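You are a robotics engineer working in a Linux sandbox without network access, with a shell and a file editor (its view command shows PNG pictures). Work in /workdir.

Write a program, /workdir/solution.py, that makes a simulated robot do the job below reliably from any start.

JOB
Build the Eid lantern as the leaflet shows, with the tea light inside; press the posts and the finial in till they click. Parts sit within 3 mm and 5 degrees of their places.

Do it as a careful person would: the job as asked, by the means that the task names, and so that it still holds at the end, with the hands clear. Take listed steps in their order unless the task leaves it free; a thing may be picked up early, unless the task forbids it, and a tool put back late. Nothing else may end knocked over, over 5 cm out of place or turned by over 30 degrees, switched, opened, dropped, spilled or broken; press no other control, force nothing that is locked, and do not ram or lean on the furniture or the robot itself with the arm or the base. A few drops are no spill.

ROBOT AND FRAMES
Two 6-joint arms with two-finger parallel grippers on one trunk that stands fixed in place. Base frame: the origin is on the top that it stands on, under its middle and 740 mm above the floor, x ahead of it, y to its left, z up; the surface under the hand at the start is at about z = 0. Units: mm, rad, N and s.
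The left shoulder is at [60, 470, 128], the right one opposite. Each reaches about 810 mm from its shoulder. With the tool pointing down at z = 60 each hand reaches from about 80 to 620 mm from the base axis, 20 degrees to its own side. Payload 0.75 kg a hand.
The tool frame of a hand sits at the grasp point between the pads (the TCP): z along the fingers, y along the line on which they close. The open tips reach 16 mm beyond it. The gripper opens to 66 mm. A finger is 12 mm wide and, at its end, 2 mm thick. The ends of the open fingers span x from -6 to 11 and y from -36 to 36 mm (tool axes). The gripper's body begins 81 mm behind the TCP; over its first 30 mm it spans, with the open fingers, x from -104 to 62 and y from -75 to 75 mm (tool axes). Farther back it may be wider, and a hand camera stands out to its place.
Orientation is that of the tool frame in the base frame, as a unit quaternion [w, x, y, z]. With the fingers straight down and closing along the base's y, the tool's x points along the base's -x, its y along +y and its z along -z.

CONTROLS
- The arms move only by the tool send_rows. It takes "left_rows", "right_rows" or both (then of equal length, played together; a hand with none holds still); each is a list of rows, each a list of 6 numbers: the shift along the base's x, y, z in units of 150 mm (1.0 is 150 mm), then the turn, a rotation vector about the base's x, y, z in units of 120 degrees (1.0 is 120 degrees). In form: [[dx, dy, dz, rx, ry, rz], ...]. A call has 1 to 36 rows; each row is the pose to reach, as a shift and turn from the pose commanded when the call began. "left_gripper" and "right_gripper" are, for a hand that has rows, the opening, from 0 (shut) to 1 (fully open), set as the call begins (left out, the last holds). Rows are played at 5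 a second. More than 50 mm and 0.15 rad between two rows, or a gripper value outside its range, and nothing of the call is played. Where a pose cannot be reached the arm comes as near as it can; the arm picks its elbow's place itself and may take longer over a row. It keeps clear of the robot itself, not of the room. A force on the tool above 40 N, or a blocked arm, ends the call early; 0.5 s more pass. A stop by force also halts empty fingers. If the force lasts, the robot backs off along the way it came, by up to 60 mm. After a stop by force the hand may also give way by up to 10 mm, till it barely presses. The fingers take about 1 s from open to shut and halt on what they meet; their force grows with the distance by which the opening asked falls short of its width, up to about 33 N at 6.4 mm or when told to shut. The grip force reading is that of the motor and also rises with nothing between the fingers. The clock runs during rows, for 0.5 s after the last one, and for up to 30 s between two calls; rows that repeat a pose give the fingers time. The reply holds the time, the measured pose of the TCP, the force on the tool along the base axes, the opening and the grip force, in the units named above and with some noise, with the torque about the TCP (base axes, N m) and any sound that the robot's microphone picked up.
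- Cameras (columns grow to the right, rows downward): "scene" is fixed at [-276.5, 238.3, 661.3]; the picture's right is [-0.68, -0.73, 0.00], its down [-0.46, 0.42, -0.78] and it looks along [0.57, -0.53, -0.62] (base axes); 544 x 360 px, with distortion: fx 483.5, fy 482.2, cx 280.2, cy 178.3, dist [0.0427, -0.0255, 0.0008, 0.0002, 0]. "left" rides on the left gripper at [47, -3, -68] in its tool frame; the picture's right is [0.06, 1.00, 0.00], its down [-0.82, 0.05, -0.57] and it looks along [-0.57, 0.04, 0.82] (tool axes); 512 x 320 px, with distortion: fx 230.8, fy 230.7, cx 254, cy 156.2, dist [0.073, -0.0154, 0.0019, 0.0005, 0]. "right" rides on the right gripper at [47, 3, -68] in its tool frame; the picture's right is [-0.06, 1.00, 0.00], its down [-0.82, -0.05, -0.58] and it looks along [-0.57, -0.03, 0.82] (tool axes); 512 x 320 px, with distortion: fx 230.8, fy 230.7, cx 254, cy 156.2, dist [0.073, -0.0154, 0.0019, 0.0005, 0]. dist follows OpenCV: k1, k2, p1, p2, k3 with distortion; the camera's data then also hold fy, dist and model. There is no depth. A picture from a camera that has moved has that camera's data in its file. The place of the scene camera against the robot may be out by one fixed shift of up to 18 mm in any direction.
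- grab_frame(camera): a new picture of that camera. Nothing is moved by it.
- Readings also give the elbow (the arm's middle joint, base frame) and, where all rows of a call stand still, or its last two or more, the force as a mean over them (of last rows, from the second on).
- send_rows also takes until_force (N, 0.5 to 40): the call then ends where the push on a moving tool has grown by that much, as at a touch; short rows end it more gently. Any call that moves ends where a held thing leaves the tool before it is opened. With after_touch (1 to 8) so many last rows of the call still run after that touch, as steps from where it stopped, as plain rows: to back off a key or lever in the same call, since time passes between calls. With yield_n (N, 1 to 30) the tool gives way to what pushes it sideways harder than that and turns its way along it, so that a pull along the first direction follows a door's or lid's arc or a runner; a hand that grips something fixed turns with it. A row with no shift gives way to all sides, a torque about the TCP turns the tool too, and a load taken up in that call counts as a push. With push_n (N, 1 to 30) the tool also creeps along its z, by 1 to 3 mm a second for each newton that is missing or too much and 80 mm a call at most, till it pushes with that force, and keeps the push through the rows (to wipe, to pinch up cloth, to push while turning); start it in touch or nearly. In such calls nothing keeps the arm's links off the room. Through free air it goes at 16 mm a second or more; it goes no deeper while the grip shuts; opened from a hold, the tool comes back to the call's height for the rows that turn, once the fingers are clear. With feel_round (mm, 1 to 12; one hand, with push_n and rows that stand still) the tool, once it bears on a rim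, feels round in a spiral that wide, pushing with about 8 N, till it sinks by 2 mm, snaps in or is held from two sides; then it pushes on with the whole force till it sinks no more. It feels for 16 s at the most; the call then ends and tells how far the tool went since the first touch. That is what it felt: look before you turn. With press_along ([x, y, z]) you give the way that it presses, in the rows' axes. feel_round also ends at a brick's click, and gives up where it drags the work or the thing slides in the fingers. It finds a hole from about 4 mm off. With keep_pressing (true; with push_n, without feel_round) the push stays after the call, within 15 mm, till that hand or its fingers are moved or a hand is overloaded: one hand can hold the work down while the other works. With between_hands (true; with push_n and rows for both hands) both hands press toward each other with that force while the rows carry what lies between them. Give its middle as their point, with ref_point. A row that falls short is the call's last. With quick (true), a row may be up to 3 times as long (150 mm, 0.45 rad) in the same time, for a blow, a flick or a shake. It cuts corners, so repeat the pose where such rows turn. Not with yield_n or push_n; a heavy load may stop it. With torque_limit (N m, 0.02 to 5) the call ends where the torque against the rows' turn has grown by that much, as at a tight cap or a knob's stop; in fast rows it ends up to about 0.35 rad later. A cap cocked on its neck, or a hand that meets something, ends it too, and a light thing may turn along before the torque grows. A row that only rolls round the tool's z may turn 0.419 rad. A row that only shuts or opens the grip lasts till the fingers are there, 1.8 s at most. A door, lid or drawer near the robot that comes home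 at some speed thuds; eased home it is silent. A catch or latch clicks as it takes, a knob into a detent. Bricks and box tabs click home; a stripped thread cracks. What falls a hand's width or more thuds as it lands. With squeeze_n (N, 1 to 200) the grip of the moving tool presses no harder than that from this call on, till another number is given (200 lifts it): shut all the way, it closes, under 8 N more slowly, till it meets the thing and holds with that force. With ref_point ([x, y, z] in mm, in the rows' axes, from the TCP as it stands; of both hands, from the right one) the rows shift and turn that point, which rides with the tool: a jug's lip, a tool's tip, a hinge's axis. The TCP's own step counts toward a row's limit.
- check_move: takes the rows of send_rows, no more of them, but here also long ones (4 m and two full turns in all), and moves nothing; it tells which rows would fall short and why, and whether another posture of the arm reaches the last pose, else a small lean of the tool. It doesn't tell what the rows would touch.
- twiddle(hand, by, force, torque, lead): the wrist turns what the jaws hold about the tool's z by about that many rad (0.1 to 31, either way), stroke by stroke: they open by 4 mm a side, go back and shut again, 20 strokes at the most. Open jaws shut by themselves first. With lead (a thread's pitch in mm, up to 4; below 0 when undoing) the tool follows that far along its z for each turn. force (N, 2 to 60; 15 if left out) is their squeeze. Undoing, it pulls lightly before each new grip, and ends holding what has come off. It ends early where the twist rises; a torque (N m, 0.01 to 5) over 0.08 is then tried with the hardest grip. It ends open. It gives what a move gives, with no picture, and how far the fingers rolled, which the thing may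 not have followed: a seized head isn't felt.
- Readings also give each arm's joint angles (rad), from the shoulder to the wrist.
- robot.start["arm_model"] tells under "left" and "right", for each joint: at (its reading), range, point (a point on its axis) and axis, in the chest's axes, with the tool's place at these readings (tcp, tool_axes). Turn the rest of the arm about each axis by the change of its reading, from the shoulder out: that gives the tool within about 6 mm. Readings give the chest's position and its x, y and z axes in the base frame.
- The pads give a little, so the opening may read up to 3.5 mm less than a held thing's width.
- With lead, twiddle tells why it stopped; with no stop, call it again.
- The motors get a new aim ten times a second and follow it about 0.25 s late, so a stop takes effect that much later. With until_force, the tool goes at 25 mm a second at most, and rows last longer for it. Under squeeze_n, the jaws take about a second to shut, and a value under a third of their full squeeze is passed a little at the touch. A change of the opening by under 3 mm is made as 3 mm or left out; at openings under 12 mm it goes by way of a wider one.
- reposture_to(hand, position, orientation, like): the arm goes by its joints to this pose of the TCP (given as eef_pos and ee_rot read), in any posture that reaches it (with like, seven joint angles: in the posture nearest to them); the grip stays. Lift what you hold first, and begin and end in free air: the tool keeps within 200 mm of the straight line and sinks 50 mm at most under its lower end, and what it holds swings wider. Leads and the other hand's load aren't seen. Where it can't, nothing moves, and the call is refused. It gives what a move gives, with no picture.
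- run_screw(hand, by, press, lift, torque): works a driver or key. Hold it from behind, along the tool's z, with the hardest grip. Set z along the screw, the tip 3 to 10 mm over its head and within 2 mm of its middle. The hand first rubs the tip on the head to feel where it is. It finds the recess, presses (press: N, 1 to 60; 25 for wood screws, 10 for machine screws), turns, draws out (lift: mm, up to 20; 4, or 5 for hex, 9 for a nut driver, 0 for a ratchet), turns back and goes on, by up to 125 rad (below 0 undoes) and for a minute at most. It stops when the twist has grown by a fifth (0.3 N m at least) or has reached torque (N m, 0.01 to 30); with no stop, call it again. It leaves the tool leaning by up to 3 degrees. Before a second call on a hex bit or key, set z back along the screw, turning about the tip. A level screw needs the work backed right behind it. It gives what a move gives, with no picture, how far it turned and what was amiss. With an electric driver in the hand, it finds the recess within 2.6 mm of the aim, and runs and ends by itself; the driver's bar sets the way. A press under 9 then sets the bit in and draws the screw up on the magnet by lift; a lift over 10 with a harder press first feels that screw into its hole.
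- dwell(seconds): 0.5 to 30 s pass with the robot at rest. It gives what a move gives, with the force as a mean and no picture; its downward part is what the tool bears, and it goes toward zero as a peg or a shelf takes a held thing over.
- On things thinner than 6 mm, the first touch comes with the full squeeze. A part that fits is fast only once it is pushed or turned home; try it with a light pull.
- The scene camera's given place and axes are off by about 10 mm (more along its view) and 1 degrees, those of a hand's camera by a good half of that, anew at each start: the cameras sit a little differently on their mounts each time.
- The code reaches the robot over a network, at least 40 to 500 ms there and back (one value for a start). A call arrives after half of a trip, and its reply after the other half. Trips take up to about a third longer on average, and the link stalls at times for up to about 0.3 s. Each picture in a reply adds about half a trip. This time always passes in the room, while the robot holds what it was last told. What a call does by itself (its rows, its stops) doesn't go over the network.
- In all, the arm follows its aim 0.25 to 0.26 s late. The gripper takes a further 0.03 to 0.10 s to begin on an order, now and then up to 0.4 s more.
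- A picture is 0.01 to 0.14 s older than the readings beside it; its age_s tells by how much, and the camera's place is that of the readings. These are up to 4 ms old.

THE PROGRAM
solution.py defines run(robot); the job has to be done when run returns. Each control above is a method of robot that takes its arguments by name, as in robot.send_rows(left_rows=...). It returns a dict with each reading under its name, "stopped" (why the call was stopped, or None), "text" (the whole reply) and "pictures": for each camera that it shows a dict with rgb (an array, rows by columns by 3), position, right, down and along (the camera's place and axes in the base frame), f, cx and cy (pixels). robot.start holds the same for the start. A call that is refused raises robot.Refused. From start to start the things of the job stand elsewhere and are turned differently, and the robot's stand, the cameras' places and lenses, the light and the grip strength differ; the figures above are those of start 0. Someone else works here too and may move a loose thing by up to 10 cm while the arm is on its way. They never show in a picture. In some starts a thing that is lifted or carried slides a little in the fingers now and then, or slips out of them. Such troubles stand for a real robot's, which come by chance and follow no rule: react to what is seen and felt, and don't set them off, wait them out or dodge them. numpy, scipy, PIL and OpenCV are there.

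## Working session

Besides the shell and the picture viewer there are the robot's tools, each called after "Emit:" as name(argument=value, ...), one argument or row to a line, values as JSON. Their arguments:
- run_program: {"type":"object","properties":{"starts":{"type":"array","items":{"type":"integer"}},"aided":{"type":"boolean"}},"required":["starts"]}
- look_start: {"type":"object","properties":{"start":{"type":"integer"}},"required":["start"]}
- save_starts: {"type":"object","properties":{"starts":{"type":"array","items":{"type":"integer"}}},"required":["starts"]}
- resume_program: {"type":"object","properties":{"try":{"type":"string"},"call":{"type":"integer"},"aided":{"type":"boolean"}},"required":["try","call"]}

Start 0 reads:
t: 0.0
left_eef_pos: [287.4, 2.9, 210.5]
left_ee_rot: [-0.005, 0.005, 1.0, 0.011]
left_ft_force: [-0.1, 0.6, -0.1]
left_wrist_torque: [-0.04, 0.0, -0.02]
left_opening: 66.0
left_grip_force: 0.1
left_joint angles: [1.117, 0.698, 0.0, 0.567, 0.0, 1.902, 1.108]
left_elbow: [164.0, 255.9, 319.8]
right_eef_pos: [296.6, -296.4, 332.0]
right_ee_rot: [-0.007, -0.001, 1.0, -0.006]
right_ft_force: [-0.2, -0.7, 0.3]
right_wrist_torque: [0.0, 0.0, -0.02]
right_opening: 66.0
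right_grip_force: 0.0
right_joint angles: [0.634, -0.152, 0.0, 1.389, -0.002, 1.923, 0.632]
right_elbow: [70.9, -461.8, 434.1]
chest position: [0.0, 0.1, 128.1]
chest axes: [[1.0, 0.0, 0.0], [0.0, 1.0, 0.0], [0.0, 0.0, 1.0]]
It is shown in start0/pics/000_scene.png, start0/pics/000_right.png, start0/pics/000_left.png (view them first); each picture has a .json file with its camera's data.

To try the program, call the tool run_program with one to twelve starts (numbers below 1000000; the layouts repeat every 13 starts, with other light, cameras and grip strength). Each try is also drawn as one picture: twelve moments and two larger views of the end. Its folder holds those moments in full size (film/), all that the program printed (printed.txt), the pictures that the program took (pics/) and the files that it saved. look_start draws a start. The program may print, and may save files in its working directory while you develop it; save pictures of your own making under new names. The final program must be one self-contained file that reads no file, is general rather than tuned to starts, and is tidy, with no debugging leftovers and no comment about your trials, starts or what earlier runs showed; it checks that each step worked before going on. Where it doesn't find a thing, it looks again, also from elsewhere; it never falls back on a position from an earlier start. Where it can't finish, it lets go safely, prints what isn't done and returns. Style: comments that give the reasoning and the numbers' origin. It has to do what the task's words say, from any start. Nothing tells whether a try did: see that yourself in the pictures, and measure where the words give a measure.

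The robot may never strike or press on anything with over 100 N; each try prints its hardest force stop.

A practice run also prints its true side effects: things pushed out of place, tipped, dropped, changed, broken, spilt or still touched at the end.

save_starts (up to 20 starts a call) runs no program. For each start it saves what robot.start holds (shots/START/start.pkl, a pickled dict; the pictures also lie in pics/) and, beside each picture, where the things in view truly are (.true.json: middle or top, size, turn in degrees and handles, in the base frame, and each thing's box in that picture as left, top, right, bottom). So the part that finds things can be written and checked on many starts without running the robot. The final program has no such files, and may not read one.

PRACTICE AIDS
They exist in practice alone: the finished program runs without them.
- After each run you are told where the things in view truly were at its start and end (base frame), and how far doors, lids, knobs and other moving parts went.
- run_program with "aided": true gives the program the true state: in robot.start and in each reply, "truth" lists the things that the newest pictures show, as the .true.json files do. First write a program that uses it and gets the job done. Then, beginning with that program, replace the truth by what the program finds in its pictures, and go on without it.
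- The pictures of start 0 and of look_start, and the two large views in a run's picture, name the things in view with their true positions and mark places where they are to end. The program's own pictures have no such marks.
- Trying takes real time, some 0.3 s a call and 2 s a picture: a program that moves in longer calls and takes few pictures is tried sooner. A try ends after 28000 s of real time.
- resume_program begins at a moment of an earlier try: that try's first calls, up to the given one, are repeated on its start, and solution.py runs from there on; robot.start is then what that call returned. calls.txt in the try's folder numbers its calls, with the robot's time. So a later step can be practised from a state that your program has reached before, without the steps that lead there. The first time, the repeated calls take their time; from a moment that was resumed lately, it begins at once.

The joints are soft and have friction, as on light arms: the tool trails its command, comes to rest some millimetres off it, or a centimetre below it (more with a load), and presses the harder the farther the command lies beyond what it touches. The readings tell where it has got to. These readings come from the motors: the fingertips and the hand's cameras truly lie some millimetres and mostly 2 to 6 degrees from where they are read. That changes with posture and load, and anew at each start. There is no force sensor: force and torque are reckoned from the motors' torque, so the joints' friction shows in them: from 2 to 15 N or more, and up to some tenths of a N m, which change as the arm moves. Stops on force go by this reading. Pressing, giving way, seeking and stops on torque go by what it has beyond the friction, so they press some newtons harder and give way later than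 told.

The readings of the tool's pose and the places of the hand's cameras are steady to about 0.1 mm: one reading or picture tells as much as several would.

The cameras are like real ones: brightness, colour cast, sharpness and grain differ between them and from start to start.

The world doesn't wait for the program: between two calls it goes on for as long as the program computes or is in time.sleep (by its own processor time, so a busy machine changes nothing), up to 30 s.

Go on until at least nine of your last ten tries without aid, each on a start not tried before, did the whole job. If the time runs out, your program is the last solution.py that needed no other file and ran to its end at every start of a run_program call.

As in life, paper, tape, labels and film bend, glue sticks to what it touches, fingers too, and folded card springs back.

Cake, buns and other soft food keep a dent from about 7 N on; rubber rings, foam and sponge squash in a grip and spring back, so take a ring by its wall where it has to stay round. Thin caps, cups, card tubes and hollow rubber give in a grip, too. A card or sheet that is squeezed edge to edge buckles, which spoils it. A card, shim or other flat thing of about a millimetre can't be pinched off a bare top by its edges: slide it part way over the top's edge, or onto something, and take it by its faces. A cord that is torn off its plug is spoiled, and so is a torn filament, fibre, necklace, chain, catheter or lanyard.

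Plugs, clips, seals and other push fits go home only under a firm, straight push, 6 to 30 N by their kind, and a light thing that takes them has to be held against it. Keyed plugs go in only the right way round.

```bash
cd /workdir; ls -laR . | head -60; cat start0/pics/*.json; nproc; free -g; python3 -c "import cv2, scipy, numpy; print(cv2.__version__, scipy.__version__, numpy.__version__)"
```

```text
.:
total 16
drwxr-xr-x  4 agent agent 4096 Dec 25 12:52 .
drwxr-xr-x 22 root  root  4096 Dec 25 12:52 ..
drwxr-xr-x  2 agent agent 4096 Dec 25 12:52 pics
drwxr-xr-x  3 agent agent 4096 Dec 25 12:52 start0

./pics:
total 8
drwxr-xr-x 2 agent agent 4096 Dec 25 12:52 .
drwxr-xr-x 4 agent agent 4096 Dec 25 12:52 ..

./start0:
total 12
drwxr-xr-x 3 agent agent 4096 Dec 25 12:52 .
drwxr-xr-x 4 agent agent 4096 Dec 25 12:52 ..
drwxr-xr-x 2 agent agent 4096 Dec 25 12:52 pics

./start0/pics:
total 792
drwxr-xr-x 2 agent agent   4096 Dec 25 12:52 .
drwxr-xr-x 3 agent agent   4096 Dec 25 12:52 ..
-rw-r--r-- 1 agent agent    270 Jan  1  1970 000_left.json
-rw-r--r-- 1 agent agent 236672 Jan  1  1970 000_left.png
-rw-r--r-- 1 agent agent    273 Jan  1  1970 000_right.json
-rw-r--r-- 1 agent agent 227762 Jan  1  1970 000_right.png
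-rw-r--r-- 1 agent agent    274 Jan  1  1970 000_scene.json
-rw-r--r-- 1 agent agent 320760 Jan  1  1970 000_scene.png
{"position": [240.0, -1.6, 280.4], "right": [-0.0496, 0.9985, 0.0235], "down": [0.823, 0.0274, 0.5674], "along": [0.5659, 0.0475, -0.8231], "f": 230.8, "cx": 254.0, "cy": 156.2, "fy": 230.7, "dist": [0.073, -0.0154, 0.0019, 0.0005, 0], "model": "radial", "age_s": 0.121}{"position": [251.0, -292.9, 401.2], "right": [0.0593, 0.9982, -0.011], "down": [0.8242, -0.0427, 0.5646], "along": [0.5632, -0.0426, -0.8252], "f": 230.8, "cx": 254.0, "cy": 156.2, "fy": 230.7, "dist": [0.073, -0.0154, 0.0019, 0.0005, 0], "model": "radial", "age_s": 0.12}{"position": [-276.5, 238.3, 661.3], "right": [-0.6814, -0.7319, 0.0], "down": [-0.4555, 0.424, -0.7828], "along": [0.5729, -0.5334, -0.6223], "f": 483.5, "cx": 280.2, "cy": 178.3, "fy": 482.2, "dist": [0.0427, -0.0255, 0.0008, 0.0002, 0], "model": "radial", "age_s": 0.115}2
               total        used        free      shared  buff/cache   available
Mem:               3           0           3           0           0           3
Swap:              0           0           0
4.12.0 1.16.1 2.3.5
```

View /workdir/start0/pics/000_scene.png

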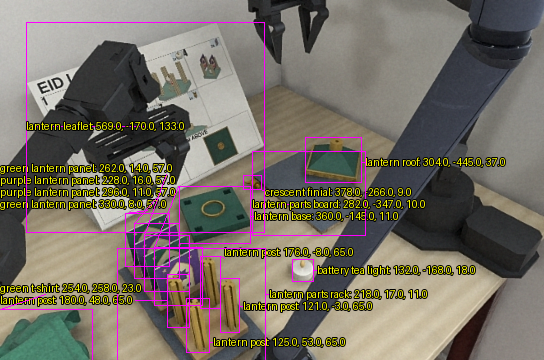

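View /workdir/start0/pics/000_right.png

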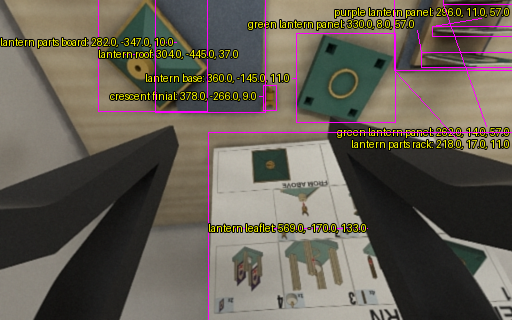

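View /workdir/start0/pics/000_left.png

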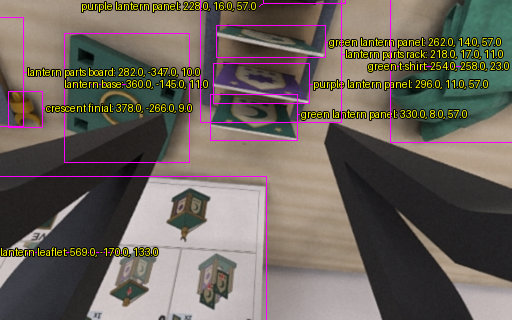

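Emit:
save_starts(
  starts=[0,1,2,3,4,5,6,7,8,9,10,11,12,13,14,15,16,17,18,19],
)

```text
shots/0: start.pkl, pics/000_scene.true.json, pics/000_right.true.json, pics/000_left.true.json
shots/1: start.pkl, pics/000_scene.true.json, pics/000_right.true.json, pics/000_left.true.json
shots/2: start.pkl, pics/000_scene.true.json, pics/000_right.true.json, pics/000_left.true.json
shots/3: start.pkl, pics/000_scene.true.json, pics/000_right.true.json, pics/000_left.true.json
shots/4: start.pkl, pics/000_scene.true.json, pics/000_right.true.json, pics/000_left.true.json
shots/5: start.pkl, pics/000_scene.true.json, pics/000_right.true.json, pics/000_left.true.json
shots/6: start.pkl, pics/000_scene.true.json, pics/000_right.true.json, pics/000_left.true.json
shots/7: start.pkl, pics/000_scene.true.json, pics/000_right.true.json, pics/000_left.true.json
shots/8: start.pkl, pics/000_scene.true.json, pics/000_right.true.json, pics/000_left.true.json
shots/9: start.pkl, pics/000_scene.true.json, pics/000_right.true.json, pics/000_left.true.json
shots/10: start.pkl, pics/000_scene.true.json, pics/000_right.true.json, pics/000_left.true.json
shots/11: start.pkl, pics/000_scene.true.json, pics/000_right.true.json, pics/000_left.true.json
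shots/12: start.pkl, pics/000_scene.true.json, pics/000_right.true.json, pics/000_left.true.json
shots/13: start.pkl, pics/000_scene.true.json, pics/000_right.true.json, pics/000_left.true.json
shots/14: start.pkl, pics/000_scene.true.json, pics/000_right.true.json, pics/000_left.true.json
shots/15: start.pkl, pics/000_scene.true.json, pics/000_right.true.json, pics/000_left.true.json
shots/16: start.pkl, pics/000_scene.true.json, pics/000_right.true.json, pics/000_left.true.json
shots/17: start.pkl, pics/000_scene.true.json, pics/000_right.true.json, pics/000_left.true.json
shots/18: start.pkl, pics/000_scene.true.json, pics/000_right.true.json, pics/000_left.true.json
shots/19: start.pkl, pics/000_scene.true.json, pics/000_right.true.json, pics/000_left.true.json
```

```bash
cd /workdir; ls shots/0 shots/0/pics; cat shots/0/pics/000_scene.true.json; echo; python3 -c "
import pickle
d=pickle.load(open('shots/0/start.pkl','rb'))
for k,v in d.items():
    if k=='pictures':
        for c,p in v.items(): print(c,{a:(b if a!='rgb' else b.shape) for a,b in p.items()})
    else: print(k,':',v)
"
```

```text
shots/0:
pics
start.pkl

shots/0/pics:
000_left.json
000_left.png
000_left.true.json
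000_right.json
000_right.png
000_right.true.json
000_scene.json
000_scene.png
000_scene.true.json
{"time_s": 0.0, "things": [{"name": "lantern base", "centre": [360.0, -145.0, 11.0], "size": [114.0, 114.0, 22.0], "yaw": -20.0, "tilt": 0, "foot_top_z": [0.0, 22.0], "box": [179, 186, 250, 243]}, {"name": "green lantern panel", "centre": [330.0, 8.0, 57.0], "size": [75.0, 2.0, 97.0], "yaw": -94.0, "tilt": 2, "foot_top_z": [8.0, 105.0], "box": [125, 213, 169, 266]}, {"name": "purple lantern panel", "centre": [296.0, 11.0, 57.0], "size": [75.0, 2.0, 97.0], "yaw": -94.0, "tilt": 2, "foot_top_z": [8.0, 105.0], "box": [134, 223, 179, 278]}, {"name": "purple lantern panel", "centre": [228.0, 16.0, 57.0], "size": [75.0, 2.0, 97.0], "yaw": -94.0, "tilt": 2, "foot_top_z": [8.0, 105.0], "box": [154, 247, 202, 305]}, {"name": "green lantern panel", "centre": [262.0, 14.0, 57.0], "size": [75.0, 2.0, 97.0], "yaw": -94.0, "tilt": 2, "foot_top_z": [8.0, 105.0], "box": [144, 235, 189, 291]}, {"name": "battery tea light", "centre": [132.0, -168.0, 18.0], "size": [38.0, 38.0, 36.0], "yaw": -154.0, "tilt": 0, "foot_top_z": [0.0, 36.0], "box": [292, 259, 313, 281]}, {"name": "lantern roof", "centre": [304.0, -445.0, 37.0], "size": [114.0, 114.0, 62.0], "yaw": -145.0, "tilt": 5, "foot_top_z": [0.0, 75.0], "box": [305, 137, 361, 182]}, {"name": "lantern post", "centre": [125.0, 53.0, 65.0], "size": [16.0, 16.0, 112.0], "yaw": -94.0, "tilt": 0, "foot_top_z": [9.0, 121.0], "box": [186, 298, 209, 352]}, {"name": "lantern post", "centre": [121.0, -3.0, 65.0], "size": [16.0, 16.0, 112.0], "yaw": -94.0, "tilt": 0, "foot_top_z": [9.0, 121.0], "box": [220, 278, 239, 332]}, {"name": "lantern post", "centre": [180.0, 48.0, 65.0], "size": [16.0, 16.0, 112.0], "yaw": -94.0, "tilt": 0, "foot_top_z": [9.0, 121.0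], "box": [167, 274, 189, 327]}, {"name": "lantern post", "centre": [176.0, -8.0, 65.0], "size": [16.0, 16.0, 112.0], "yaw": -94.0, "tilt": 0, "foot_top_z": [9.0, 121.0], "box": [200, 256, 220, 308]}, {"name": "crescent finial", "centre": [378.0, -266.0, 9.0], "size": [23.0, 18.0, 45.0], "yaw": 87.0, "tilt": 92, "foot_top_z": [-3.0, 20.0], "box": [243, 175, 261, 189]}, {"name": "lantern parts rack", "centre": [218.0, 17.0, 11.0], "size": [125.0, 270.0, 21.0], "yaw": -94.0, "tilt": 0, "foot_top_z": [0.0, 21.0], "box": [117, 248, 265, 363]}, {"name": "green t-shirt", "centre": [254.0, 258.0, 23.0], "corners": [[156.0, 181.0, 14.0], [309.0, 158.0, 23.0], [359.0, 250.0, 2.0], [213.0, 371.0, 5.0]], "top_z": 60.0, "own_corners": [[165.0, 238.0, 2.0], [235.0, 179.0, 15.0], [309.0, 170.0, 11.0], [219.0, 359.0, 1.0]], "lies_open": 0.24, "neck": [361.0, 225.0, 14.0], "box": [-2, 309, 92, 364]}, {"name": "lantern parts board", "centre": [282.0, -347.0, 10.0], "size": [150.0, 230.0, 20.0], "yaw": -95.0, "tilt": 0, "foot_top_z": [0.0, 20.0], "box": [252, 151, 365, 235]}, {"name": "lantern leaflet", "centre": [569.0, -170.0, 133.0], "size": [420.0, 193.0, 265.0], "yaw": -90.0, "tilt": 0, "foot_top_z": [0.0, 265.0], "box": [26, 22, 264, 232]}]}
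stopped : None
text : t: 0.0
left_eef_pos: [287.4, 2.9, 210.5]
left_ee_rot: [-0.005, 0.005, 1.0, 0.011]
left_ft_force: [-0.1, 0.6, -0.1]
left_wrist_torque: [-0.04, 0.0, -0.02]
left_opening: 66.0
left_grip_force: 0.1
left_joint angles: [1.117, 0.698, 0.0, 0.567, 0.0, 1.902, 1.108]
left_elbow: [164.0, 255.9, 319.8]
right_eef_pos: [296.6, -296.4, 332.0]
right_ee_rot: [-0.007, -0.001, 1.0, -0.006]
right_ft_force: [-0.2, -0.7, 0.3]
right_wrist_torque: [0.0, 0.0, -0.02]
right_opening: 66.0
right_grip_force: 0.0
right_joint angles: [0.634, -0.152, 0.0, 1.389, -0.002, 1.923, 0.632]
right_elbow: [70.9, -461.8, 434.1]
chest position: [0.0, 0.1, 128.1]
chest axes: [[1.0, 0.0, 0.0], [0.0, 1.0, 0.0], [0.0, 0.0, 1.0]]
t : 0.0
left_eef_pos : [287.4, 2.9, 210.5]
left_ee_rot : [-0.005, 0.005, 1.0, 0.011]
left_ft_force : [-0.1, 0.6, -0.1]
left_wrist_torque : [-0.04, 0.0, -0.02]
left_opening : 66.0
left_grip_force : 0.1
left_joint angles : [1.117, 0.698, 0.0, 0.567, 0.0, 1.902, 1.108]
left_elbow : [164.0, 255.9, 319.8]
right_eef_pos : [296.6, -296.4, 332.0]
right_ee_rot : [-0.007, -0.001, 1.0, -0.006]
right_ft_force : [-0.2, -0.7, 0.3]
right_wrist_torque : [0.0, 0.0, -0.02]
right_opening : 66.0
right_grip_force : 0.0
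right_joint angles : [0.634, -0.152, 0.0, 1.389, -0.002, 1.923, 0.632]
right_elbow : [70.9, -461.8, 434.1]
chest position : [0.0, 0.1, 128.1]
chest axes : [[1.0, 0.0, 0.0], [0.0, 1.0, 0.0], [0.0, 0.0, 1.0]]
scene {'position': array([-276.5,  238.3,  661.3]), 'right': array([-0.6814, -0.7319,  0.    ]), 'down': array([-0.4555,  0.424 , -0.7828]), 'along': array([ 0.5729, -0.5334, -0.6223]), 'f': 483.5, 'cx': 280.2, 'cy': 178.3, 'fy': 482.2, 'dist': array([ 0.0427, -0.0255,  0.0008,  0.0002,  0.    ]), 'model': 'radial', 'age_s': 0.115, 'rgb': (360, 544, 3)}
right {'position': array([ 251. , -292.9,  401.2]), 'right': array([ 0.0593,  0.9982, -0.011 ]), 'down': array([ 0.8242, -0.0427,  0.5646]), 'along': array([ 0.5632, -0.0426, -0.8252]), 'f': 230.8, 'cx': 254.0, 'cy': 156.2, 'fy': 230.7, 'dist': array([ 0.073 , -0.0154,  0.0019,  0.0005,  0.    ]), 'model': 'radial', 'age_s': 0.12, 'rgb': (320, 512, 3)}
left {'position': array([240. ,  -1.6, 280.4]), 'right': array([-0.0496,  0.9985,  0.0235]), 'down': array([0.823 , 0.0274, 0.5674]), 'along': array([ 0.5659,  0.0475, -0.8231]), 'f': 230.8, 'cx': 254.0, 'cy': 156.2, 'fy': 230.7, 'dist': array([ 0.073 , -0.0154,  0.0019,  0.0005,  0.    ]), 'model': 'radial', 'age_s': 0.121, 'rgb': (320, 512, 3)}
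arm_model : {'left': {'at': [1.11736, 0.69778, 0.0, 0.56671, 0.00087, 1.90154, 1.10846], 'range': [[-3.05433, 3.05433], [-1.81514, 1.22173], [0.0, 0.0], [0.03491, 3.10669], [-3.05433, 3.05433], [-1.8326, 2.19911], [-3.05433, 3.05433]], 'point': [[60.0, 470.0, -48.0], [60.0, 470.0, 0.0], [60.0, 470.0, 0.0], [164.4, 255.7, 191.7], [247.9, 84.3, 252.0], [289.7, -1.4, 282.1], [288.5, 0.8, 177.4]], 'axis': [[0.0, 0.0, -1.0], [0.899, 0.438, 0.0], [0.0, 0.0, 0.0], [0.899, 0.438, 0.0], [-0.4176, 0.8572, -0.3015], [0.8991, 0.4378, -0.0008], [0.0115, -0.0217, 0.9997]], 'slides': [False, False, False, False, False, False, False], 'tcp': [287.5, 2.9, 82.4], 'tool_axes': [[-0.9999, 0.0083, 0.0109], [0.0086, 0.9997, 0.0216], [-0.0107, 0.0217, -0.9997]]}, 'right': {'at': [0.63443, -0.15132, 0.0, 1.38858, -0.00105, 1.92283, 0.63094], 'range': [[-3.05433, 3.05433], [-1.81514, 1.22173], [0.0, 0.0], [0.03491, 3.10669], [-3.05433, 3.05433], [-1.8326, 2.19911], [-3.05433, 3.05433]], 'point': [[60.0, -470.0, -48.0], [60.0, -470.0, 0.0], [60.0, -470.0, 0.0], [71.0, -461.9, 305.6], [223.2, -349.9, 371.1], [299.3, -293.9, 403.8], [297.8, -295.2, 299.1]], 'axis': [[0.0, 0.0, 1.0], [-0.5927, 0.8055, 0.0], [0.0, 0.0, 0.0], [-0.5927, 0.8055, 0.0], [0.761, 0.56, 0.3275], [-0.5924, 0.8057, -0.001], [-0.0142, -0.0116, -0.9998]], 'slides': [False, False, False, False, False, False, False], 'tcp': [296.5, -296.3, 204.1], 'tool_axes': [[-0.9999, -0.0022, 0.0134], [-0.0023, 0.9999, -0.0116], [-0.0134, -0.0116, -0.9998]]}}
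```

```bash
cd /workdir; mkdir -p tmp; python3 -c "
import cv2, numpy as np
ims=[cv2.imread(f'shots/{i}/pics/000_scene.png') for i in range(13)]
ims+= [np.zeros_like(ims[0])]*2
for k in range(0,2):
    sub=ims[k*6:k*6+6] if k==0 else ims[6:15]
    rows=[np.hstack(sub[i:i+3]) for i in range(0,len(sub),3)]
    cv2.imwrite(f'tmp/sc{k}.png',np.vstack(rows))
"
```

```text
(no output)
```

View /workdir/tmp/sc0.png

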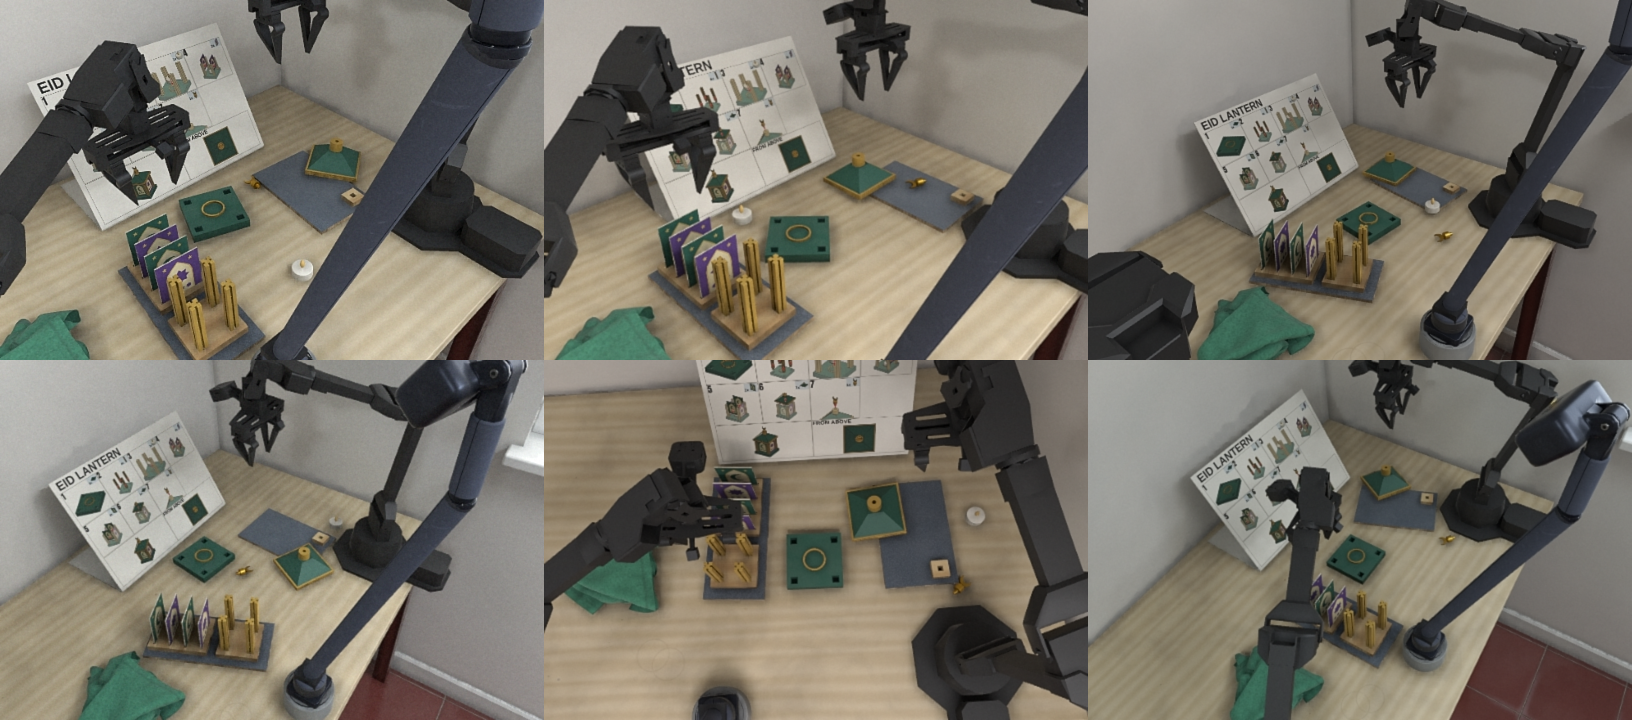

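View /workdir/tmp/sc1.png

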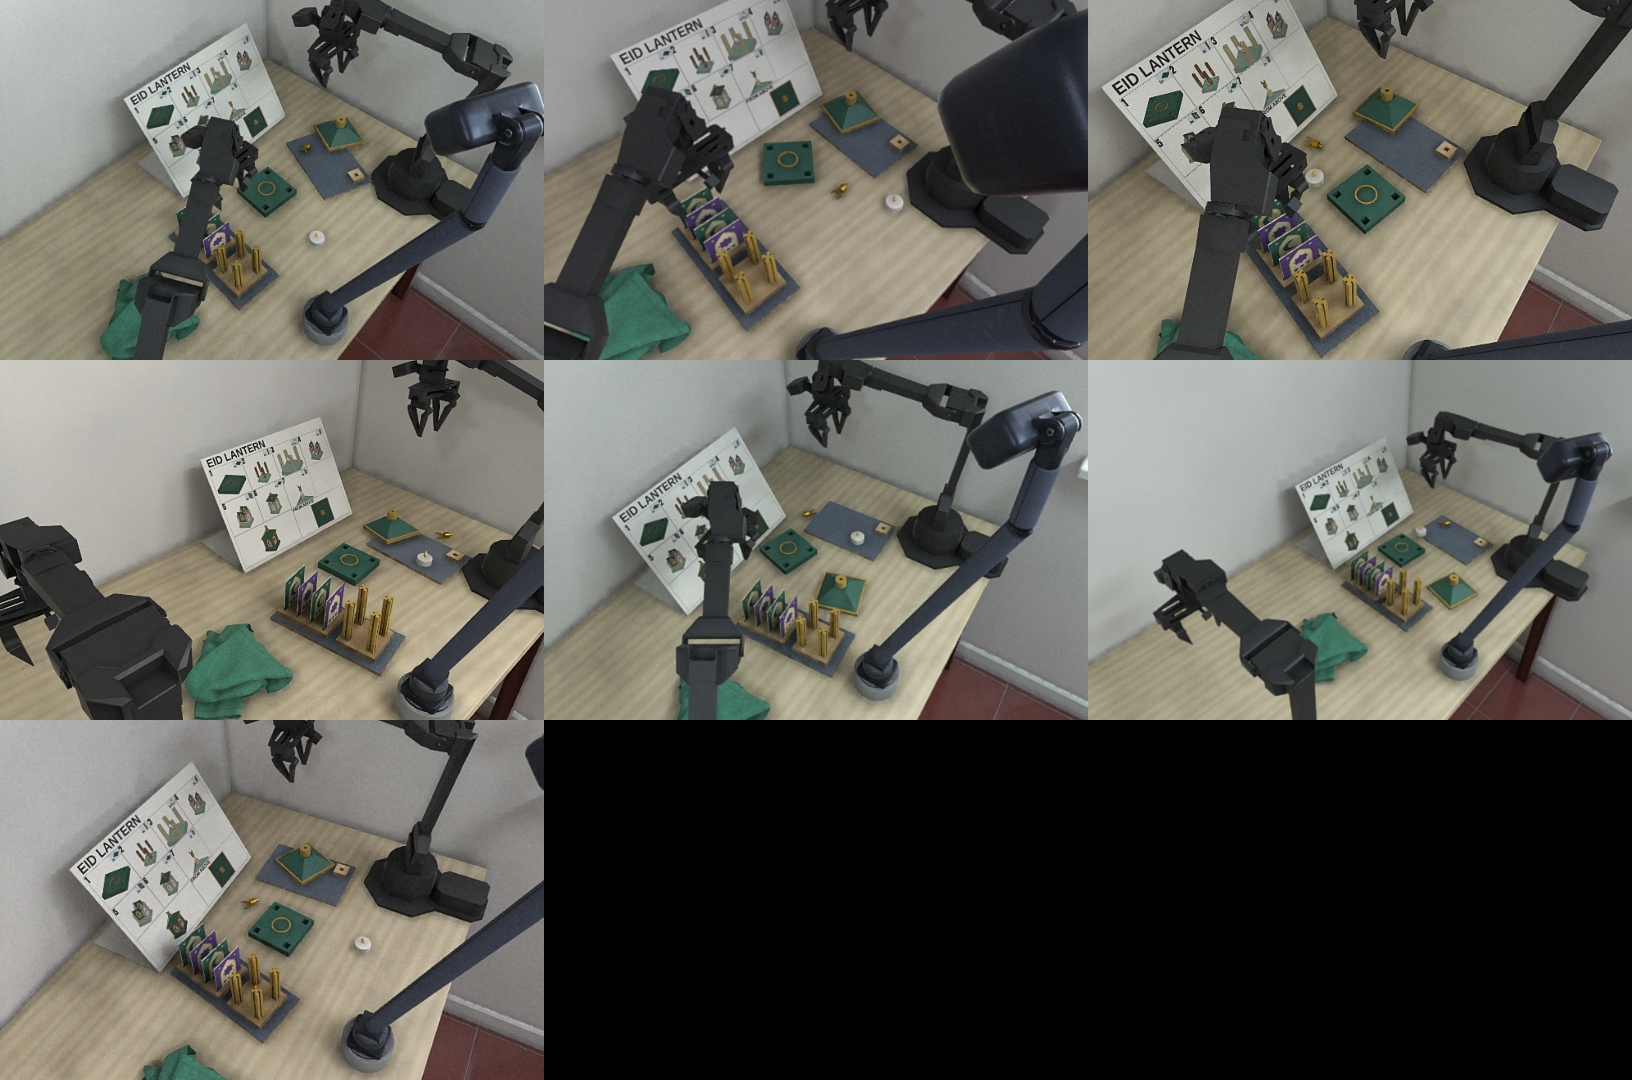

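```bash
cd /workdir; python3 -c "
import json,pickle
for i in range(15):
    T={}
    print('--- start',i)
    d=pickle.load(open(f'shots/{i}/start.pkl','rb'))
    print(' L',d['left_eef_pos'],' R',d['right_eef_pos'],' scene',d['pictures']['scene']['position'], d['chest position'], d['arm_model']['left']['point'][1])
    seen=set()
    for c in ['scene','left','right']:
        for t in json.load(open(f'shots/{i}/pics/000_{c}.true.json'))['things']:
            key=(t['name'],tuple(t['centre']))
            if key in seen: continue
            seen.add(key)
            if i in (1,2) or ('post' not in t['name'] and 'panel' not in t['name']):
                print('  ',t['name'],t['centre'],t.get('size'),t.get('yaw'),t.get('tilt'))
"
```

```text
--- start 0
 L [287.4, 2.9, 210.5]  R [296.6, -296.4, 332.0]  scene [-276.5  238.3  661.3] [0.0, 0.1, 128.1] [60.0, 470.0, 0.0]
   lantern base [360.0, -145.0, 11.0] [114.0, 114.0, 22.0] -20.0 0
   battery tea light [132.0, -168.0, 18.0] [38.0, 38.0, 36.0] -154.0 0
   lantern roof [304.0, -445.0, 37.0] [114.0, 114.0, 62.0] -145.0 5
   crescent finial [378.0, -266.0, 9.0] [23.0, 18.0, 45.0] 87.0 92
   lantern parts rack [218.0, 17.0, 11.0] [125.0, 270.0, 21.0] -94.0 0
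   green t-shirt [254.0, 258.0, 23.0] None None None
   lantern parts board [282.0, -347.0, 10.0] [150.0, 230.0, 20.0] -95.0 0
   lantern leaflet [569.0, -170.0, 133.0] [420.0, 193.0, 265.0] -90.0 0
--- start 1
 L [350.7, 34.4, 210.0]  R [343.7, -362.5, 253.9]  scene [-193.2  280.6  571.1] [-0.2, -0.1, 128.0] [60.0, 470.0, 0.0]
   lantern base [344.0, -171.0, 11.0] [114.0, 114.0, 22.0] -43.0 0
   green lantern panel [431.0, 12.0, 57.0] [75.0, 2.0, 97.0] -87.0 2
   purple lantern panel [397.0, 10.0, 57.0] [75.0, 2.0, 97.0] -87.0 2
   purple lantern panel [329.0, 5.0, 57.0] [75.0, 2.0, 97.0] -87.0 2
   green lantern panel [363.0, 7.0, 57.0] [75.0, 2.0, 97.0] -87.0 2
   battery tea light [475.0, -136.0, 18.0] [38.0, 38.0, 36.0] -58.0 0
   lantern roof [409.0, -403.0, 37.0] [114.0, 114.0, 62.0] -2.0 4
   lantern post [222.0, 27.0, 65.0] [16.0, 16.0, 112.0] -87.0 0
   lantern post [225.0, -29.0, 65.0] [16.0, 16.0, 112.0] -87.0 0
   lantern post [277.0, 30.0, 65.0] [16.0, 16.0, 112.0] -87.0 0
   lantern post [280.0, -26.0, 65.0] [16.0, 16.0, 112.0] -87.0 0
   crescent finial [302.0, -471.0, 17.0] [23.0, 18.0, 45.0] 158.0 92
   lantern parts rack [318.0, 5.0, 11.0] [125.0, 270.0, 21.0] -87.0 0
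   green t-shirt [304.0, 208.0, 23.0] None None None
   lantern parts board [288.0, -455.0, 10.0] [150.0, 230.0, 20.0] -88.0 0
   lantern leaflet [618.0, -236.0, 133.0] [420.0, 193.0, 265.0] -90.0 0
--- start 2
 L [394.9, 469.0, 202.2]  R [282.9, -309.1, 323.7]  scene [-246.3  579.2  733.2] [-0.1, -0.0, 127.9] [60.0, 470.0, 0.0]
   lantern base [330.0, -213.0, 11.0] [114.0, 114.0, 22.0] 171.0 0
   green lantern panel [420.0, 38.0, 57.0] [75.0, 2.0, 97.0] -67.0 2
   purple lantern panel [389.0, 25.0, 57.0] [75.0, 2.0, 97.0] -67.0 2
   purple lantern panel [326.0, -2.0, 57.0] [75.0, 2.0, 97.0] -67.0 2
   green lantern panel [357.0, 11.0, 57.0] [75.0, 2.0, 97.0] -67.0 2
   battery tea light [229.0, -354.0, 26.0] [38.0, 38.0, 36.0] -151.0 0
   lantern roof [423.0, -448.0, 39.0] [114.0, 114.0, 62.0] 1.0 0
   lantern post [218.0, -18.0, 65.0] [16.0, 16.0, 112.0] -67.0 0
   lantern post [240.0, -69.0, 65.0] [16.0, 16.0, 112.0] -67.0 0
   lantern post [269.0, 4.0, 65.0] [16.0, 16.0, 112.0] -67.0 0
   lantern post [290.0, -48.0, 65.0] [16.0, 16.0, 112.0] -67.0 0
   crescent finial [151.0, -272.0, 9.0] [23.0, 18.0, 45.0] 148.0 92
   green t-shirt [304.0, 208.0, 23.0] None None None
   lantern parts board [321.0, -439.0, 10.0] [150.0, 230.0, 20.0] -98.0 0
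   lantern leaflet [619.0, -220.0, 133.0] [420.0, 193.0, 265.0] -90.0 0
   lantern parts rack [316.0, -6.0, 11.0] [125.0, 270.0, 21.0] -67.0 0
--- start 3
 L [394.9, 470.2, 202.4]  R [303.0, -288.9, 327.1]  scene [-187.7  459.1  879.9] [0.1, -0.2, 128.0] [60.0, 470.0, 0.0]
   lantern base [425.0, -204.0, 11.0] [114.0, 114.0, 22.0] 83.0 0
   battery tea light [200.0, -520.0, 18.0] [38.0, 38.0, 36.0] -153.0 0
   lantern roof [191.0, -316.0, 37.0] [114.0, 114.0, 62.0] -117.0 4
   crescent finial [311.0, -223.0, 9.0] [23.0, 18.0, 45.0] -28.0 92
   green t-shirt [304.0, 208.0, 23.0] None None None
   lantern parts board [289.0, -397.0, 10.0] [150.0, 230.0, 20.0] -93.0 0
   lantern leaflet [619.0, -220.0, 133.0] [420.0, 193.0, 265.0] -90.0 0
   lantern parts rack [253.0, -10.0, 11.0] [125.0, 270.0, 21.0] -66.0 0
--- start 4
 L [287.4, -8.7, 210.3]  R [332.2, -399.6, 321.7]  scene [  27.2 -202.4  925.3] [-0.0, -0.1, 127.8] [60.0, 470.0, 0.0]
   lantern base [281.0, -191.0, 11.0] [114.0, 114.0, 22.0] 177.0 0
   battery tea light [349.0, -537.0, 18.0] [38.0, 38.0, 36.0] -109.0 0
   lantern roof [376.0, -325.0, 39.0] [114.0, 114.0, 62.0] -88.0 8
   crescent finial [203.0, -482.0, 9.0] [23.0, 18.0, 45.0] 40.0 92
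   lantern parts rack [349.0, -35.0, 11.0] [125.0, 270.0, 21.0] -96.0 0
   green t-shirt [304.0, 208.0, 23.0] None None None
   lantern parts board [325.0, -405.0, 10.0] [150.0, 230.0, 20.0] -90.0 0
   lantern leaflet [612.0, -211.0, 133.0] [420.0, 193.0, 265.0] -92.0 0
--- start 5
 L [287.3, -8.7, 210.4]  R [303.7, -392.8, 299.6]  scene [-162.5  502.7 1048.3] [-0.0, -0.1, 127.8] [60.0, 470.0, 0.0]
   lantern base [274.0, -146.0, 11.0] [114.0, 114.0, 22.0] 178.0 0
   battery tea light [409.0, -83.0, 18.0] [38.0, 38.0, 36.0] -82.0 0
   lantern roof [350.0, -438.0, 37.0] [114.0, 114.0, 62.0] -121.0 5
   crescent finial [94.0, -329.0, 9.0] [23.0, 18.0, 45.0] 139.0 92
   lantern parts rack [205.0, 31.0, 11.0] [125.0, 270.0, 21.0] -89.0 0
   lantern parts board [272.0, -367.0, 10.0] [150.0, 230.0, 20.0] -68.0 0
   green t-shirt [254.0, 258.0, 23.0] None None None
   lantern leaflet [560.0, -200.0, 133.0] [420.0, 193.0, 265.0] -92.0 0
--- start 6
 L [287.3, -11.0, 209.7]  R [302.3, -385.8, 302.3]  scene [-203.4  401.4 1054.7] [-0.0, 0.1, 128.1] [60.0, 470.0, 0.0]
   lantern base [338.0, -187.0, 11.0] [114.0, 114.0, 22.0] -96.0 0
   battery tea light [145.0, -158.0, 18.0] [38.0, 38.0, 36.0] 165.0 0
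   lantern roof [319.0, -487.0, 37.0] [114.0, 114.0, 62.0] -119.0 4
   crescent finial [353.0, -372.0, 17.0] [23.0, 18.0, 45.0] -174.0 92
   lantern parts rack [290.0, 29.0, 11.0] [125.0, 270.0, 21.0] -95.0 0
   lantern parts board [280.0, -383.0, 10.0] [150.0, 230.0, 20.0] -113.0 0
   green t-shirt [304.0, 258.0, 23.0] None None None
   lantern leaflet [587.0, -235.0, 133.0] [420.0, 193.0, 265.0] -90.0 0
--- start 7
 L [287.3, -0.6, 210.1]  R [365.6, -459.9, 250.4]  scene [-125.3  135.9  795.9] [-0.1, 0.1, 127.9] [60.0, 470.0, 0.0]
   lantern base [372.0, -252.0, 11.0] [114.0, 114.0, 22.0] 140.0 0
   battery tea light [126.0, -339.0, 18.0] [38.0, 38.0, 36.0] 2.0 0
   lantern roof [384.0, -474.0, 39.0] [114.0, 114.0, 62.0] 73.0 0
   crescent finial [233.0, -281.0, 9.0] [23.0, 18.0, 45.0] -175.0 92
   lantern parts rack [268.0, -11.0, 11.0] [125.0, 270.0, 21.0] -94.0 0
   lantern parts board [313.0, -444.0, 10.0] [150.0, 230.0, 20.0] -92.0 0
   green t-shirt [304.0, 208.0, 23.0] None None None
   lantern leaflet [584.0, -268.0, 133.0] [420.0, 193.0, 265.0] -91.0 0
--- start 8
 L [287.6, -5.3, 209.5]  R [307.3, -327.3, 327.8]  scene [ -9.4 204.6 790.9] [-0.0, 0.0, 128.1] [60.0, 470.0, 0.0]
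   lantern base [281.0, -224.0, 11.0] [114.0, 114.0, 22.0] -102.0 0
   battery tea light [397.0, -202.0, 18.0] [38.0, 38.0, 36.0] -54.0 0
   lantern roof [386.0, -456.0, 37.0] [114.0, 114.0, 62.0] 0.0 4
   crescent finial [459.0, -275.0, 9.0] [23.0, 18.0, 45.0] 101.0 92
   lantern parts rack [273.0, -23.0, 11.0] [125.0, 270.0, 21.0] -106.0 0
   green t-shirt [304.0, 208.0, 23.0] None None None
   lantern parts board [295.0, -395.0, 10.0] [150.0, 230.0, 20.0] -96.0 0
   lantern leaflet [605.0, -221.0, 133.0] [420.0, 193.0, 265.0] -90.0 0
--- start 9
 L [394.3, 468.8, 201.9]  R [330.2, -429.9, 333.6]  scene [-218.2  570.4  767.3] [0.0, -0.1, 127.9] [60.0, 470.0, 0.0]
   lantern base [367.0, -228.0, 11.0] [114.0, 114.0, 22.0] 6.0 0
   battery tea light [239.0, -374.0, 26.0] [38.0, 38.0, 36.0] 86.0 0
   lantern roof [388.0, -434.0, 39.0] [114.0, 114.0, 62.0] 162.0 7
   crescent finial [271.0, -523.0, 9.0] [23.0, 18.0, 45.0] 141.0 92
   green t-shirt [304.0, 208.0, 23.0] None None None
   lantern parts board [280.0, -409.0, 10.0] [150.0, 230.0, 20.0] -90.0 0
   lantern leaflet [619.0, -220.0, 133.0] [420.0, 193.0, 265.0] -90.0 0
--- start 10
 L [351.1, 26.5, 210.2]  R [371.3, -399.8, 283.6]  scene [-174.1  510.2 1011. ] [-0.2, 0.2, 128.0] [60.0, 470.0, 0.0]
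   lantern base [386.0, -207.0, 11.0] [114.0, 114.0, 22.0] 75.0 0
   battery tea light [245.0, -347.0, 26.0] [38.0, 38.0, 36.0] -134.0 0
   lantern roof [190.0, -162.0, 31.0] [114.0, 114.0, 62.0] 107.0 0
   crescent finial [424.0, -365.0, 9.0] [23.0, 18.0, 45.0] -32.0 92
   lantern parts rack [223.0, -2.0, 11.0] [125.0, 270.0, 21.0] -86.0 0
   lantern leaflet [571.0, -110.0, 133.0] [420.0, 193.0, 265.0] -90.0 0
   lantern parts board [285.0, -377.0, 10.0] [150.0, 230.0, 20.0] -88.0 0
   green t-shirt [254.0, 258.0, 23.0] None None None
--- start 11
 L [395.7, 470.4, 249.9]  R [362.4, -365.1, 257.9]  scene [-362.8  721.5 1099.3] [0.0, 0.0, 128.0] [60.0, 470.0, 0.0]
   lantern base [402.0, -250.0, 11.0] [114.0, 114.0, 22.0] -7.0 0
   battery tea light [409.0, -365.0, 26.0] [38.0, 38.0, 36.0] -110.0 0
   lantern roof [167.0, -213.0, 31.0] [114.0, 114.0, 62.0] -14.0 0
   crescent finial [373.0, -458.0, 17.0] [23.0, 18.0, 45.0] 154.0 92
   lantern parts board [308.0, -423.0, 10.0] [150.0, 230.0, 20.0] -94.0 0
   lantern leaflet [604.0, -239.0, 133.0] [420.0, 193.0, 265.0] -90.0 0
   green t-shirt [304.0, 208.0, 23.0] None None None
   lantern parts rack [303.0, -56.0, 11.0] [125.0, 270.0, 21.0] -91.0 0
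--- start 12
 L [394.1, 471.7, 201.6]  R [343.0, -382.5, 322.1]  scene [-48.3 466.3 933.8] [-0.1, -0.1, 128.1] [60.0, 470.0, 0.0]
   lantern base [285.0, -191.0, 11.0] [114.0, 114.0, 22.0] 174.0 0
   battery tea light [93.0, -231.0, 18.0] [38.0, 38.0, 36.0] -60.0 0
   lantern roof [327.0, -416.0, 39.0] [114.0, 114.0, 62.0] -116.0 0
   crescent finial [392.0, -230.0, 9.0] [23.0, 18.0, 45.0] 143.0 92
   green t-shirt [254.0, 258.0, 23.0] None None None
   lantern parts board [311.0, -390.0, 10.0] [150.0, 230.0, 20.0] -88.0 0
   lantern leaflet [569.0, -170.0, 133.0] [420.0, 193.0, 265.0] -90.0 0
--- start 13
 L [395.2, 471.6, 243.8]  R [278.9, -378.1, 250.0]  scene [-254.7  684.3 1185. ] [-0.1, 0.1, 127.9] [60.0, 470.0, 0.0]
   lantern base [360.0, -145.0, 11.0] [114.0, 114.0, 22.0] -20.0 0
   battery tea light [132.0, -168.0, 18.0] [38.0, 38.0, 36.0] -154.0 0
   lantern roof [305.0, -445.0, 37.0] [114.0, 114.0, 62.0] -145.0 5
   crescent finial [378.0, -265.0, 9.0] [23.0, 18.0, 45.0] 87.0 92
   lantern parts board [282.0, -347.0, 10.0] [150.0, 230.0, 20.0] -95.0 0
   green t-shirt [254.0, 258.0, 23.0] None None None
   lantern leaflet [569.0, -170.0, 133.0] [420.0, 193.0, 265.0] -90.0 0
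--- start 14
 L [287.8, -1.4, 210.2]  R [389.2, -380.6, 267.4]  scene [-195.6  397.5 1015.1] [-0.1, 0.2, 127.9] [60.0, 470.0, 0.0]
   lantern base [344.0, -171.0, 11.0] [114.0, 114.0, 22.0] -43.0 0
   battery tea light [475.0, -136.0, 18.0] [38.0, 38.0, 36.0] -58.0 0
   lantern roof [409.0, -403.0, 37.0] [114.0, 114.0, 62.0] -2.0 4
   crescent finial [302.0, -471.0, 17.0] [23.0, 18.0, 45.0] 158.0 92
   lantern parts rack [318.0, 5.0, 11.0] [125.0, 270.0, 21.0] -87.0 0
   green t-shirt [304.0, 208.0, 23.0] None None None
   lantern parts board [288.0, -455.0, 10.0] [150.0, 230.0, 20.0] -88.0 0
   lantern leaflet [618.0, -236.0, 133.0] [420.0, 193.0, 265.0] -90.0 0
```

```bash
cd /workdir; cat > solution.py <<'EOF'
import numpy as np, pickle
from scipy.spatial.transform import Rotation as Rot

def quat(q): return Rot.from_quat([q[1],q[2],q[3],q[0]])
def run(robot):
    s=robot.start
    print([m for m in dir(robot) if not m.startswith('_')])
    cmd={h:[np.array(s[h+'_eef_pos']),quat(s[h+'_ee_rot'])] for h in ('left','right')}
    DOWN=Rot.from_matrix(np.diag([-1.,1,-1]))
    def move(h,p,R,**kw):
        p0,R0=cmd[h]; p=np.array(p,float)
        rv=(R*R0.inv()).as_rotvec()
        n=int(max(1,np.ceil(np.linalg.norm(p-p0)/30),np.ceil(np.linalg.norm(rv)/0.12)))
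        rows=[list((p-p0)*k/n/150)+list(rv*k/n/np.radians(120)) for k in range(1,n+1)]
        rows+=rows[-1:]*2
        r=robot.send_rows(**{h+'_rows':rows},**kw)
        cmd[h]=[p,R]
        print('cmd',p,r['text']); print(list(r.keys()), list(r.get('pictures',{}).keys()))
        return r
    move('left',[300,250,280],DOWN)
    # look at leaflet with the right camera
    for p,pitch in (([330,-170,260],-20),([400,-170,230],-20),([400,-280,230],-20),([400,-60,230],-20),([440,-170,170],-15),([440,-280,170],-15),([440,-70,170],-15)):
        move('right',p,Rot.from_euler('y',pitch,degrees=True)*DOWN)
        r=robot.grab_frame(camera='right')
        print(r['text'])
EOF
```

```text
(no output)
```

Emit:
look_start(
  start=4,
)

```text
t: 0.0
left_eef_pos: [287.4, -8.7, 210.3]
left_ee_rot: [-0.005, 0.004, 1.0, 0.01]
left_ft_force: [-1.0, -0.8, 0.6]
left_wrist_torque: [-0.04, 0.0, 0.0]
left_opening: 66.0
left_grip_force: 0.0
left_joint angles: [1.127, 0.831, 0.0, 0.316, 0.002, 2.021, 1.117]
left_elbow: [172.1, 234.0, 286.0]
right_eef_pos: [332.2, -399.6, 321.7]
right_ee_rot: [-0.009, -0.001, 1.0, -0.002]
right_ft_force: [0.2, 0.3, 0.9]
right_wrist_torque: [0.0, -0.02, 0.01]
right_opening: 66.0
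right_grip_force: 0.0
right_joint angles: [0.253, -0.204, 0.0, 1.478, 0.0, 1.887, 0.251]
right_elbow: [57.9, -470.9, 433.9]
chest position: [-0.0, -0.1, 127.8]
chest axes: [[1.0, 0.0004, 0.0], [-0.0004, 1.0, 0.0], [0.0, 0.0, 1.0]]
pictures: runs/002_start4/pics/000_scene.png, runs/002_start4/pics/000_right.png, runs/002_start4/pics/000_left.png
```

Emit:
run_program(
  starts=[0],
  aided=true,
)

```text
start 0: the program ran to its end; ended at 22 s after 15 calls; force stops 0; side effects: none; picture: runs/003_start0/film.png
truly, at the start (base frame, mm): lantern base middle [360.0, -145.0, 11.0], turned -20.0 degrees; green lantern panel middle [330.0, 8.0, 57.0], turned -94.0 degrees; purple lantern panel middle [296.0, 11.0, 57.0], turned -94.0 degrees; purple lantern panel middle [228.0, 16.0, 57.0], turned -94.0 degrees; green lantern panel middle [262.0, 14.0, 57.0], turned -94.0 degrees; battery tea light middle [132.0, -168.0, 18.0], turned -154.0 degrees; lantern roof middle [304.0, -445.0, 37.0], turned -145.0 degrees; lantern post middle [125.0, 53.0, 65.0], turned -94.0 degrees; lantern post middle [121.0, -3.0, 65.0], turned -94.0 degrees; lantern post middle [180.0, 48.0, 65.0], turned -94.0 degrees; lantern post middle [176.0, -8.0, 65.0], turned -94.0 degrees; crescent finial middle [378.0, -266.0, 9.0], turned 87.0 degrees; lantern parts rack middle [218.0, 17.0, 11.0], turned -94.0 degrees; green t-shirt middle [254.0, 258.0, 23.0], its own corners (two of the hem, then the upper outer ends) [[165.0, 238.0, 2.0], [235.0, 179.0, 15.0], [309.0, 170.0, 11.0], [219.0, 359.0, 1.0]], the middle of its top edge [361.0, 225.0, 14.0], 24% lying open; lantern parts board middle [282.0, -347.0, 10.0], turned -95.0 degrees; lantern leaflet middle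 [569.0, -170.0, 133.0], turned -90.0 degrees
truly, at the end (base frame, mm): lantern base middle [360.0, -145.0, 11.0], turned -20.0 degrees; green lantern panel middle [330.0, 8.0, 57.0], turned -94.0 degrees; purple lantern panel middle [296.0, 11.0, 57.0], turned -94.0 degrees; purple lantern panel middle [228.0, 16.0, 57.0], turned -94.0 degrees; green lantern panel middle [262.0, 14.0, 57.0], turned -94.0 degrees; battery tea light middle [132.0, -168.0, 18.0], turned -154.0 degrees; lantern roof middle [304.0, -445.0, 37.0], turned -145.0 degrees; lantern post middle [125.0, 53.0, 65.0], turned -94.0 degrees; lantern post middle [121.0, -3.0, 65.0], turned -94.0 degrees; lantern post middle [180.0, 48.0, 65.0], turned -94.0 degrees; lantern post middle [176.0, -8.0, 65.0], turned -94.0 degrees; crescent finial middle [378.0, -266.0, 9.0], turned 87.0 degrees; lantern leaflet middle [569.0, -170.0, 133.0], turned -90.0 degrees; green t-shirt middle [254.0, 258.0, 23.0], its own corners (two of the hem, then the upper outer ends) [[165.0, 238.0, 2.0], [235.0, 179.0, 15.0], [309.0, 170.0, 11.0], [219.0, 359.0, 1.0]], the middle of its top edge [361.0, 225.0, 14.0], 24% lying open; lantern parts rack middle [218.0, 17.0, 11.0], turned -94.0 degrees; lantern parts board middle [282.0, -347.0, 10.0], turned -95.0 degrees

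left_mean force: [0.73, -1.2, 0.27]
left_wrist_torque: [0.03, -0.02, 0.05]
left_opening: 66.0
left_grip_force: 0.0
left_joint angles: [0.74, -0.093, 0.0, 1.484, 0.007, 1.751, 0.745]
left_elbow: [82.9, 449.3, 432.0]
right_eef_pos: [438.0, -279.1, 162.0]
right_ee_rot: [0.125, 0.0, 0.992, -0.002]
right_ft_force: [2.9, 0.6, -0.4]
right_mean force: [2.35, 1.59, 0.08]
right_wrist_torque: [-0.03, 0.0, -0.01]
right_opening: 66.0
right_grip_force: 0.1
right_joint angles: [0.529, 0.094, 0.0, 1.696, -0.141, 1.14, 0.574]
right_elbow: [136.1, -426.0, 421.1]
right joints allow a turn about the tool's z of: [2.443, -3.491]
chest position: [0.0, 0.1, 128.1]
chest axes: [[1.0, 0.0, 0.0], [0.0, 1.0, 0.0], [0.0, 0.0, 1.0]]
['stopped', 'text', 't', 'left_eef_pos', 'left_ee_rot', 'left_ft_force', 'left_mean force', 'left_wrist_torque', 'left_opening', 'left_grip_force', 'left_joint angles', 'left_elbow', 'right_eef_pos', 'right_ee_rot', 'right_ft_force', 'right_mean force', 'right_wrist_torque', 'right_opening', 'right_grip_force', 'right_joint angles', 'right_elbow', "right joints allow a turn about the tool's z of", 'chest position', 'chest axes', 'truth', 'pictures'] []
taken
cmd [440. -70. 170.] t: 21.4
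left_eef_pos: [300.3, 248.8, 286.3]
left_ee_rot: [-0.002, -0.002, 1.0, -0.003]
left_ft_force: [0.4, -1.1, 0.4]
left_mean force: [0.46, -0.83, 0.28]
left_wrist_torque: [0.01, 0.01, 0.0]
left_opening: 66.0
left_grip_force: 0.0
left_joint angles: [0.74, -0.093, 0.0, 1.484, 0.007, 1.751, 0.744]
left_elbow: [82.9, 449.3, 432.0]
right_eef_pos: [437.9, -73.1, 162.2]
right_ee_rot: [0.129, -0.002, 0.992, -0.004]
right_ft_force: [-2.0, -3.9, -0.6]
right_mean force: [-2.34, -2.83, -1.07]
right_wrist_torque: [0.01, 0.02, 0.09]
right_opening: 66.0
right_grip_force: 0.1
right_joint angles: [0.883, 0.585, 0.0, 0.953, -0.204, 1.445, 0.887]
right_elbow: [197.1, -303.8, 345.0]
right joints allow a turn about the tool's z of: [2.094, -3.84]
chest position: [0.0, 0.1, 128.1]
chest axes: [[1.0, 0.0, 0.0], [0.0, 1.0, 0.0], [0.0, 0.0, 1.0]]
['stopped', 'text', 't', 'left_eef_pos', 'left_ee_rot', 'left_ft_force', 'left_mean force', 'left_wrist_torque', 'left_opening', 'left_grip_force', 'left_joint angles', 'left_elbow', 'right_eef_pos', 'right_ee_rot', 'right_ft_force', 'right_mean force', 'right_wrist_torque', 'right_opening', 'right_grip_force', 'right_joint angles', 'right_elbow', "right joints allow a turn about the tool's z of", 'chest position', 'chest axes', 'truth', 'pictures'] []
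taken
```

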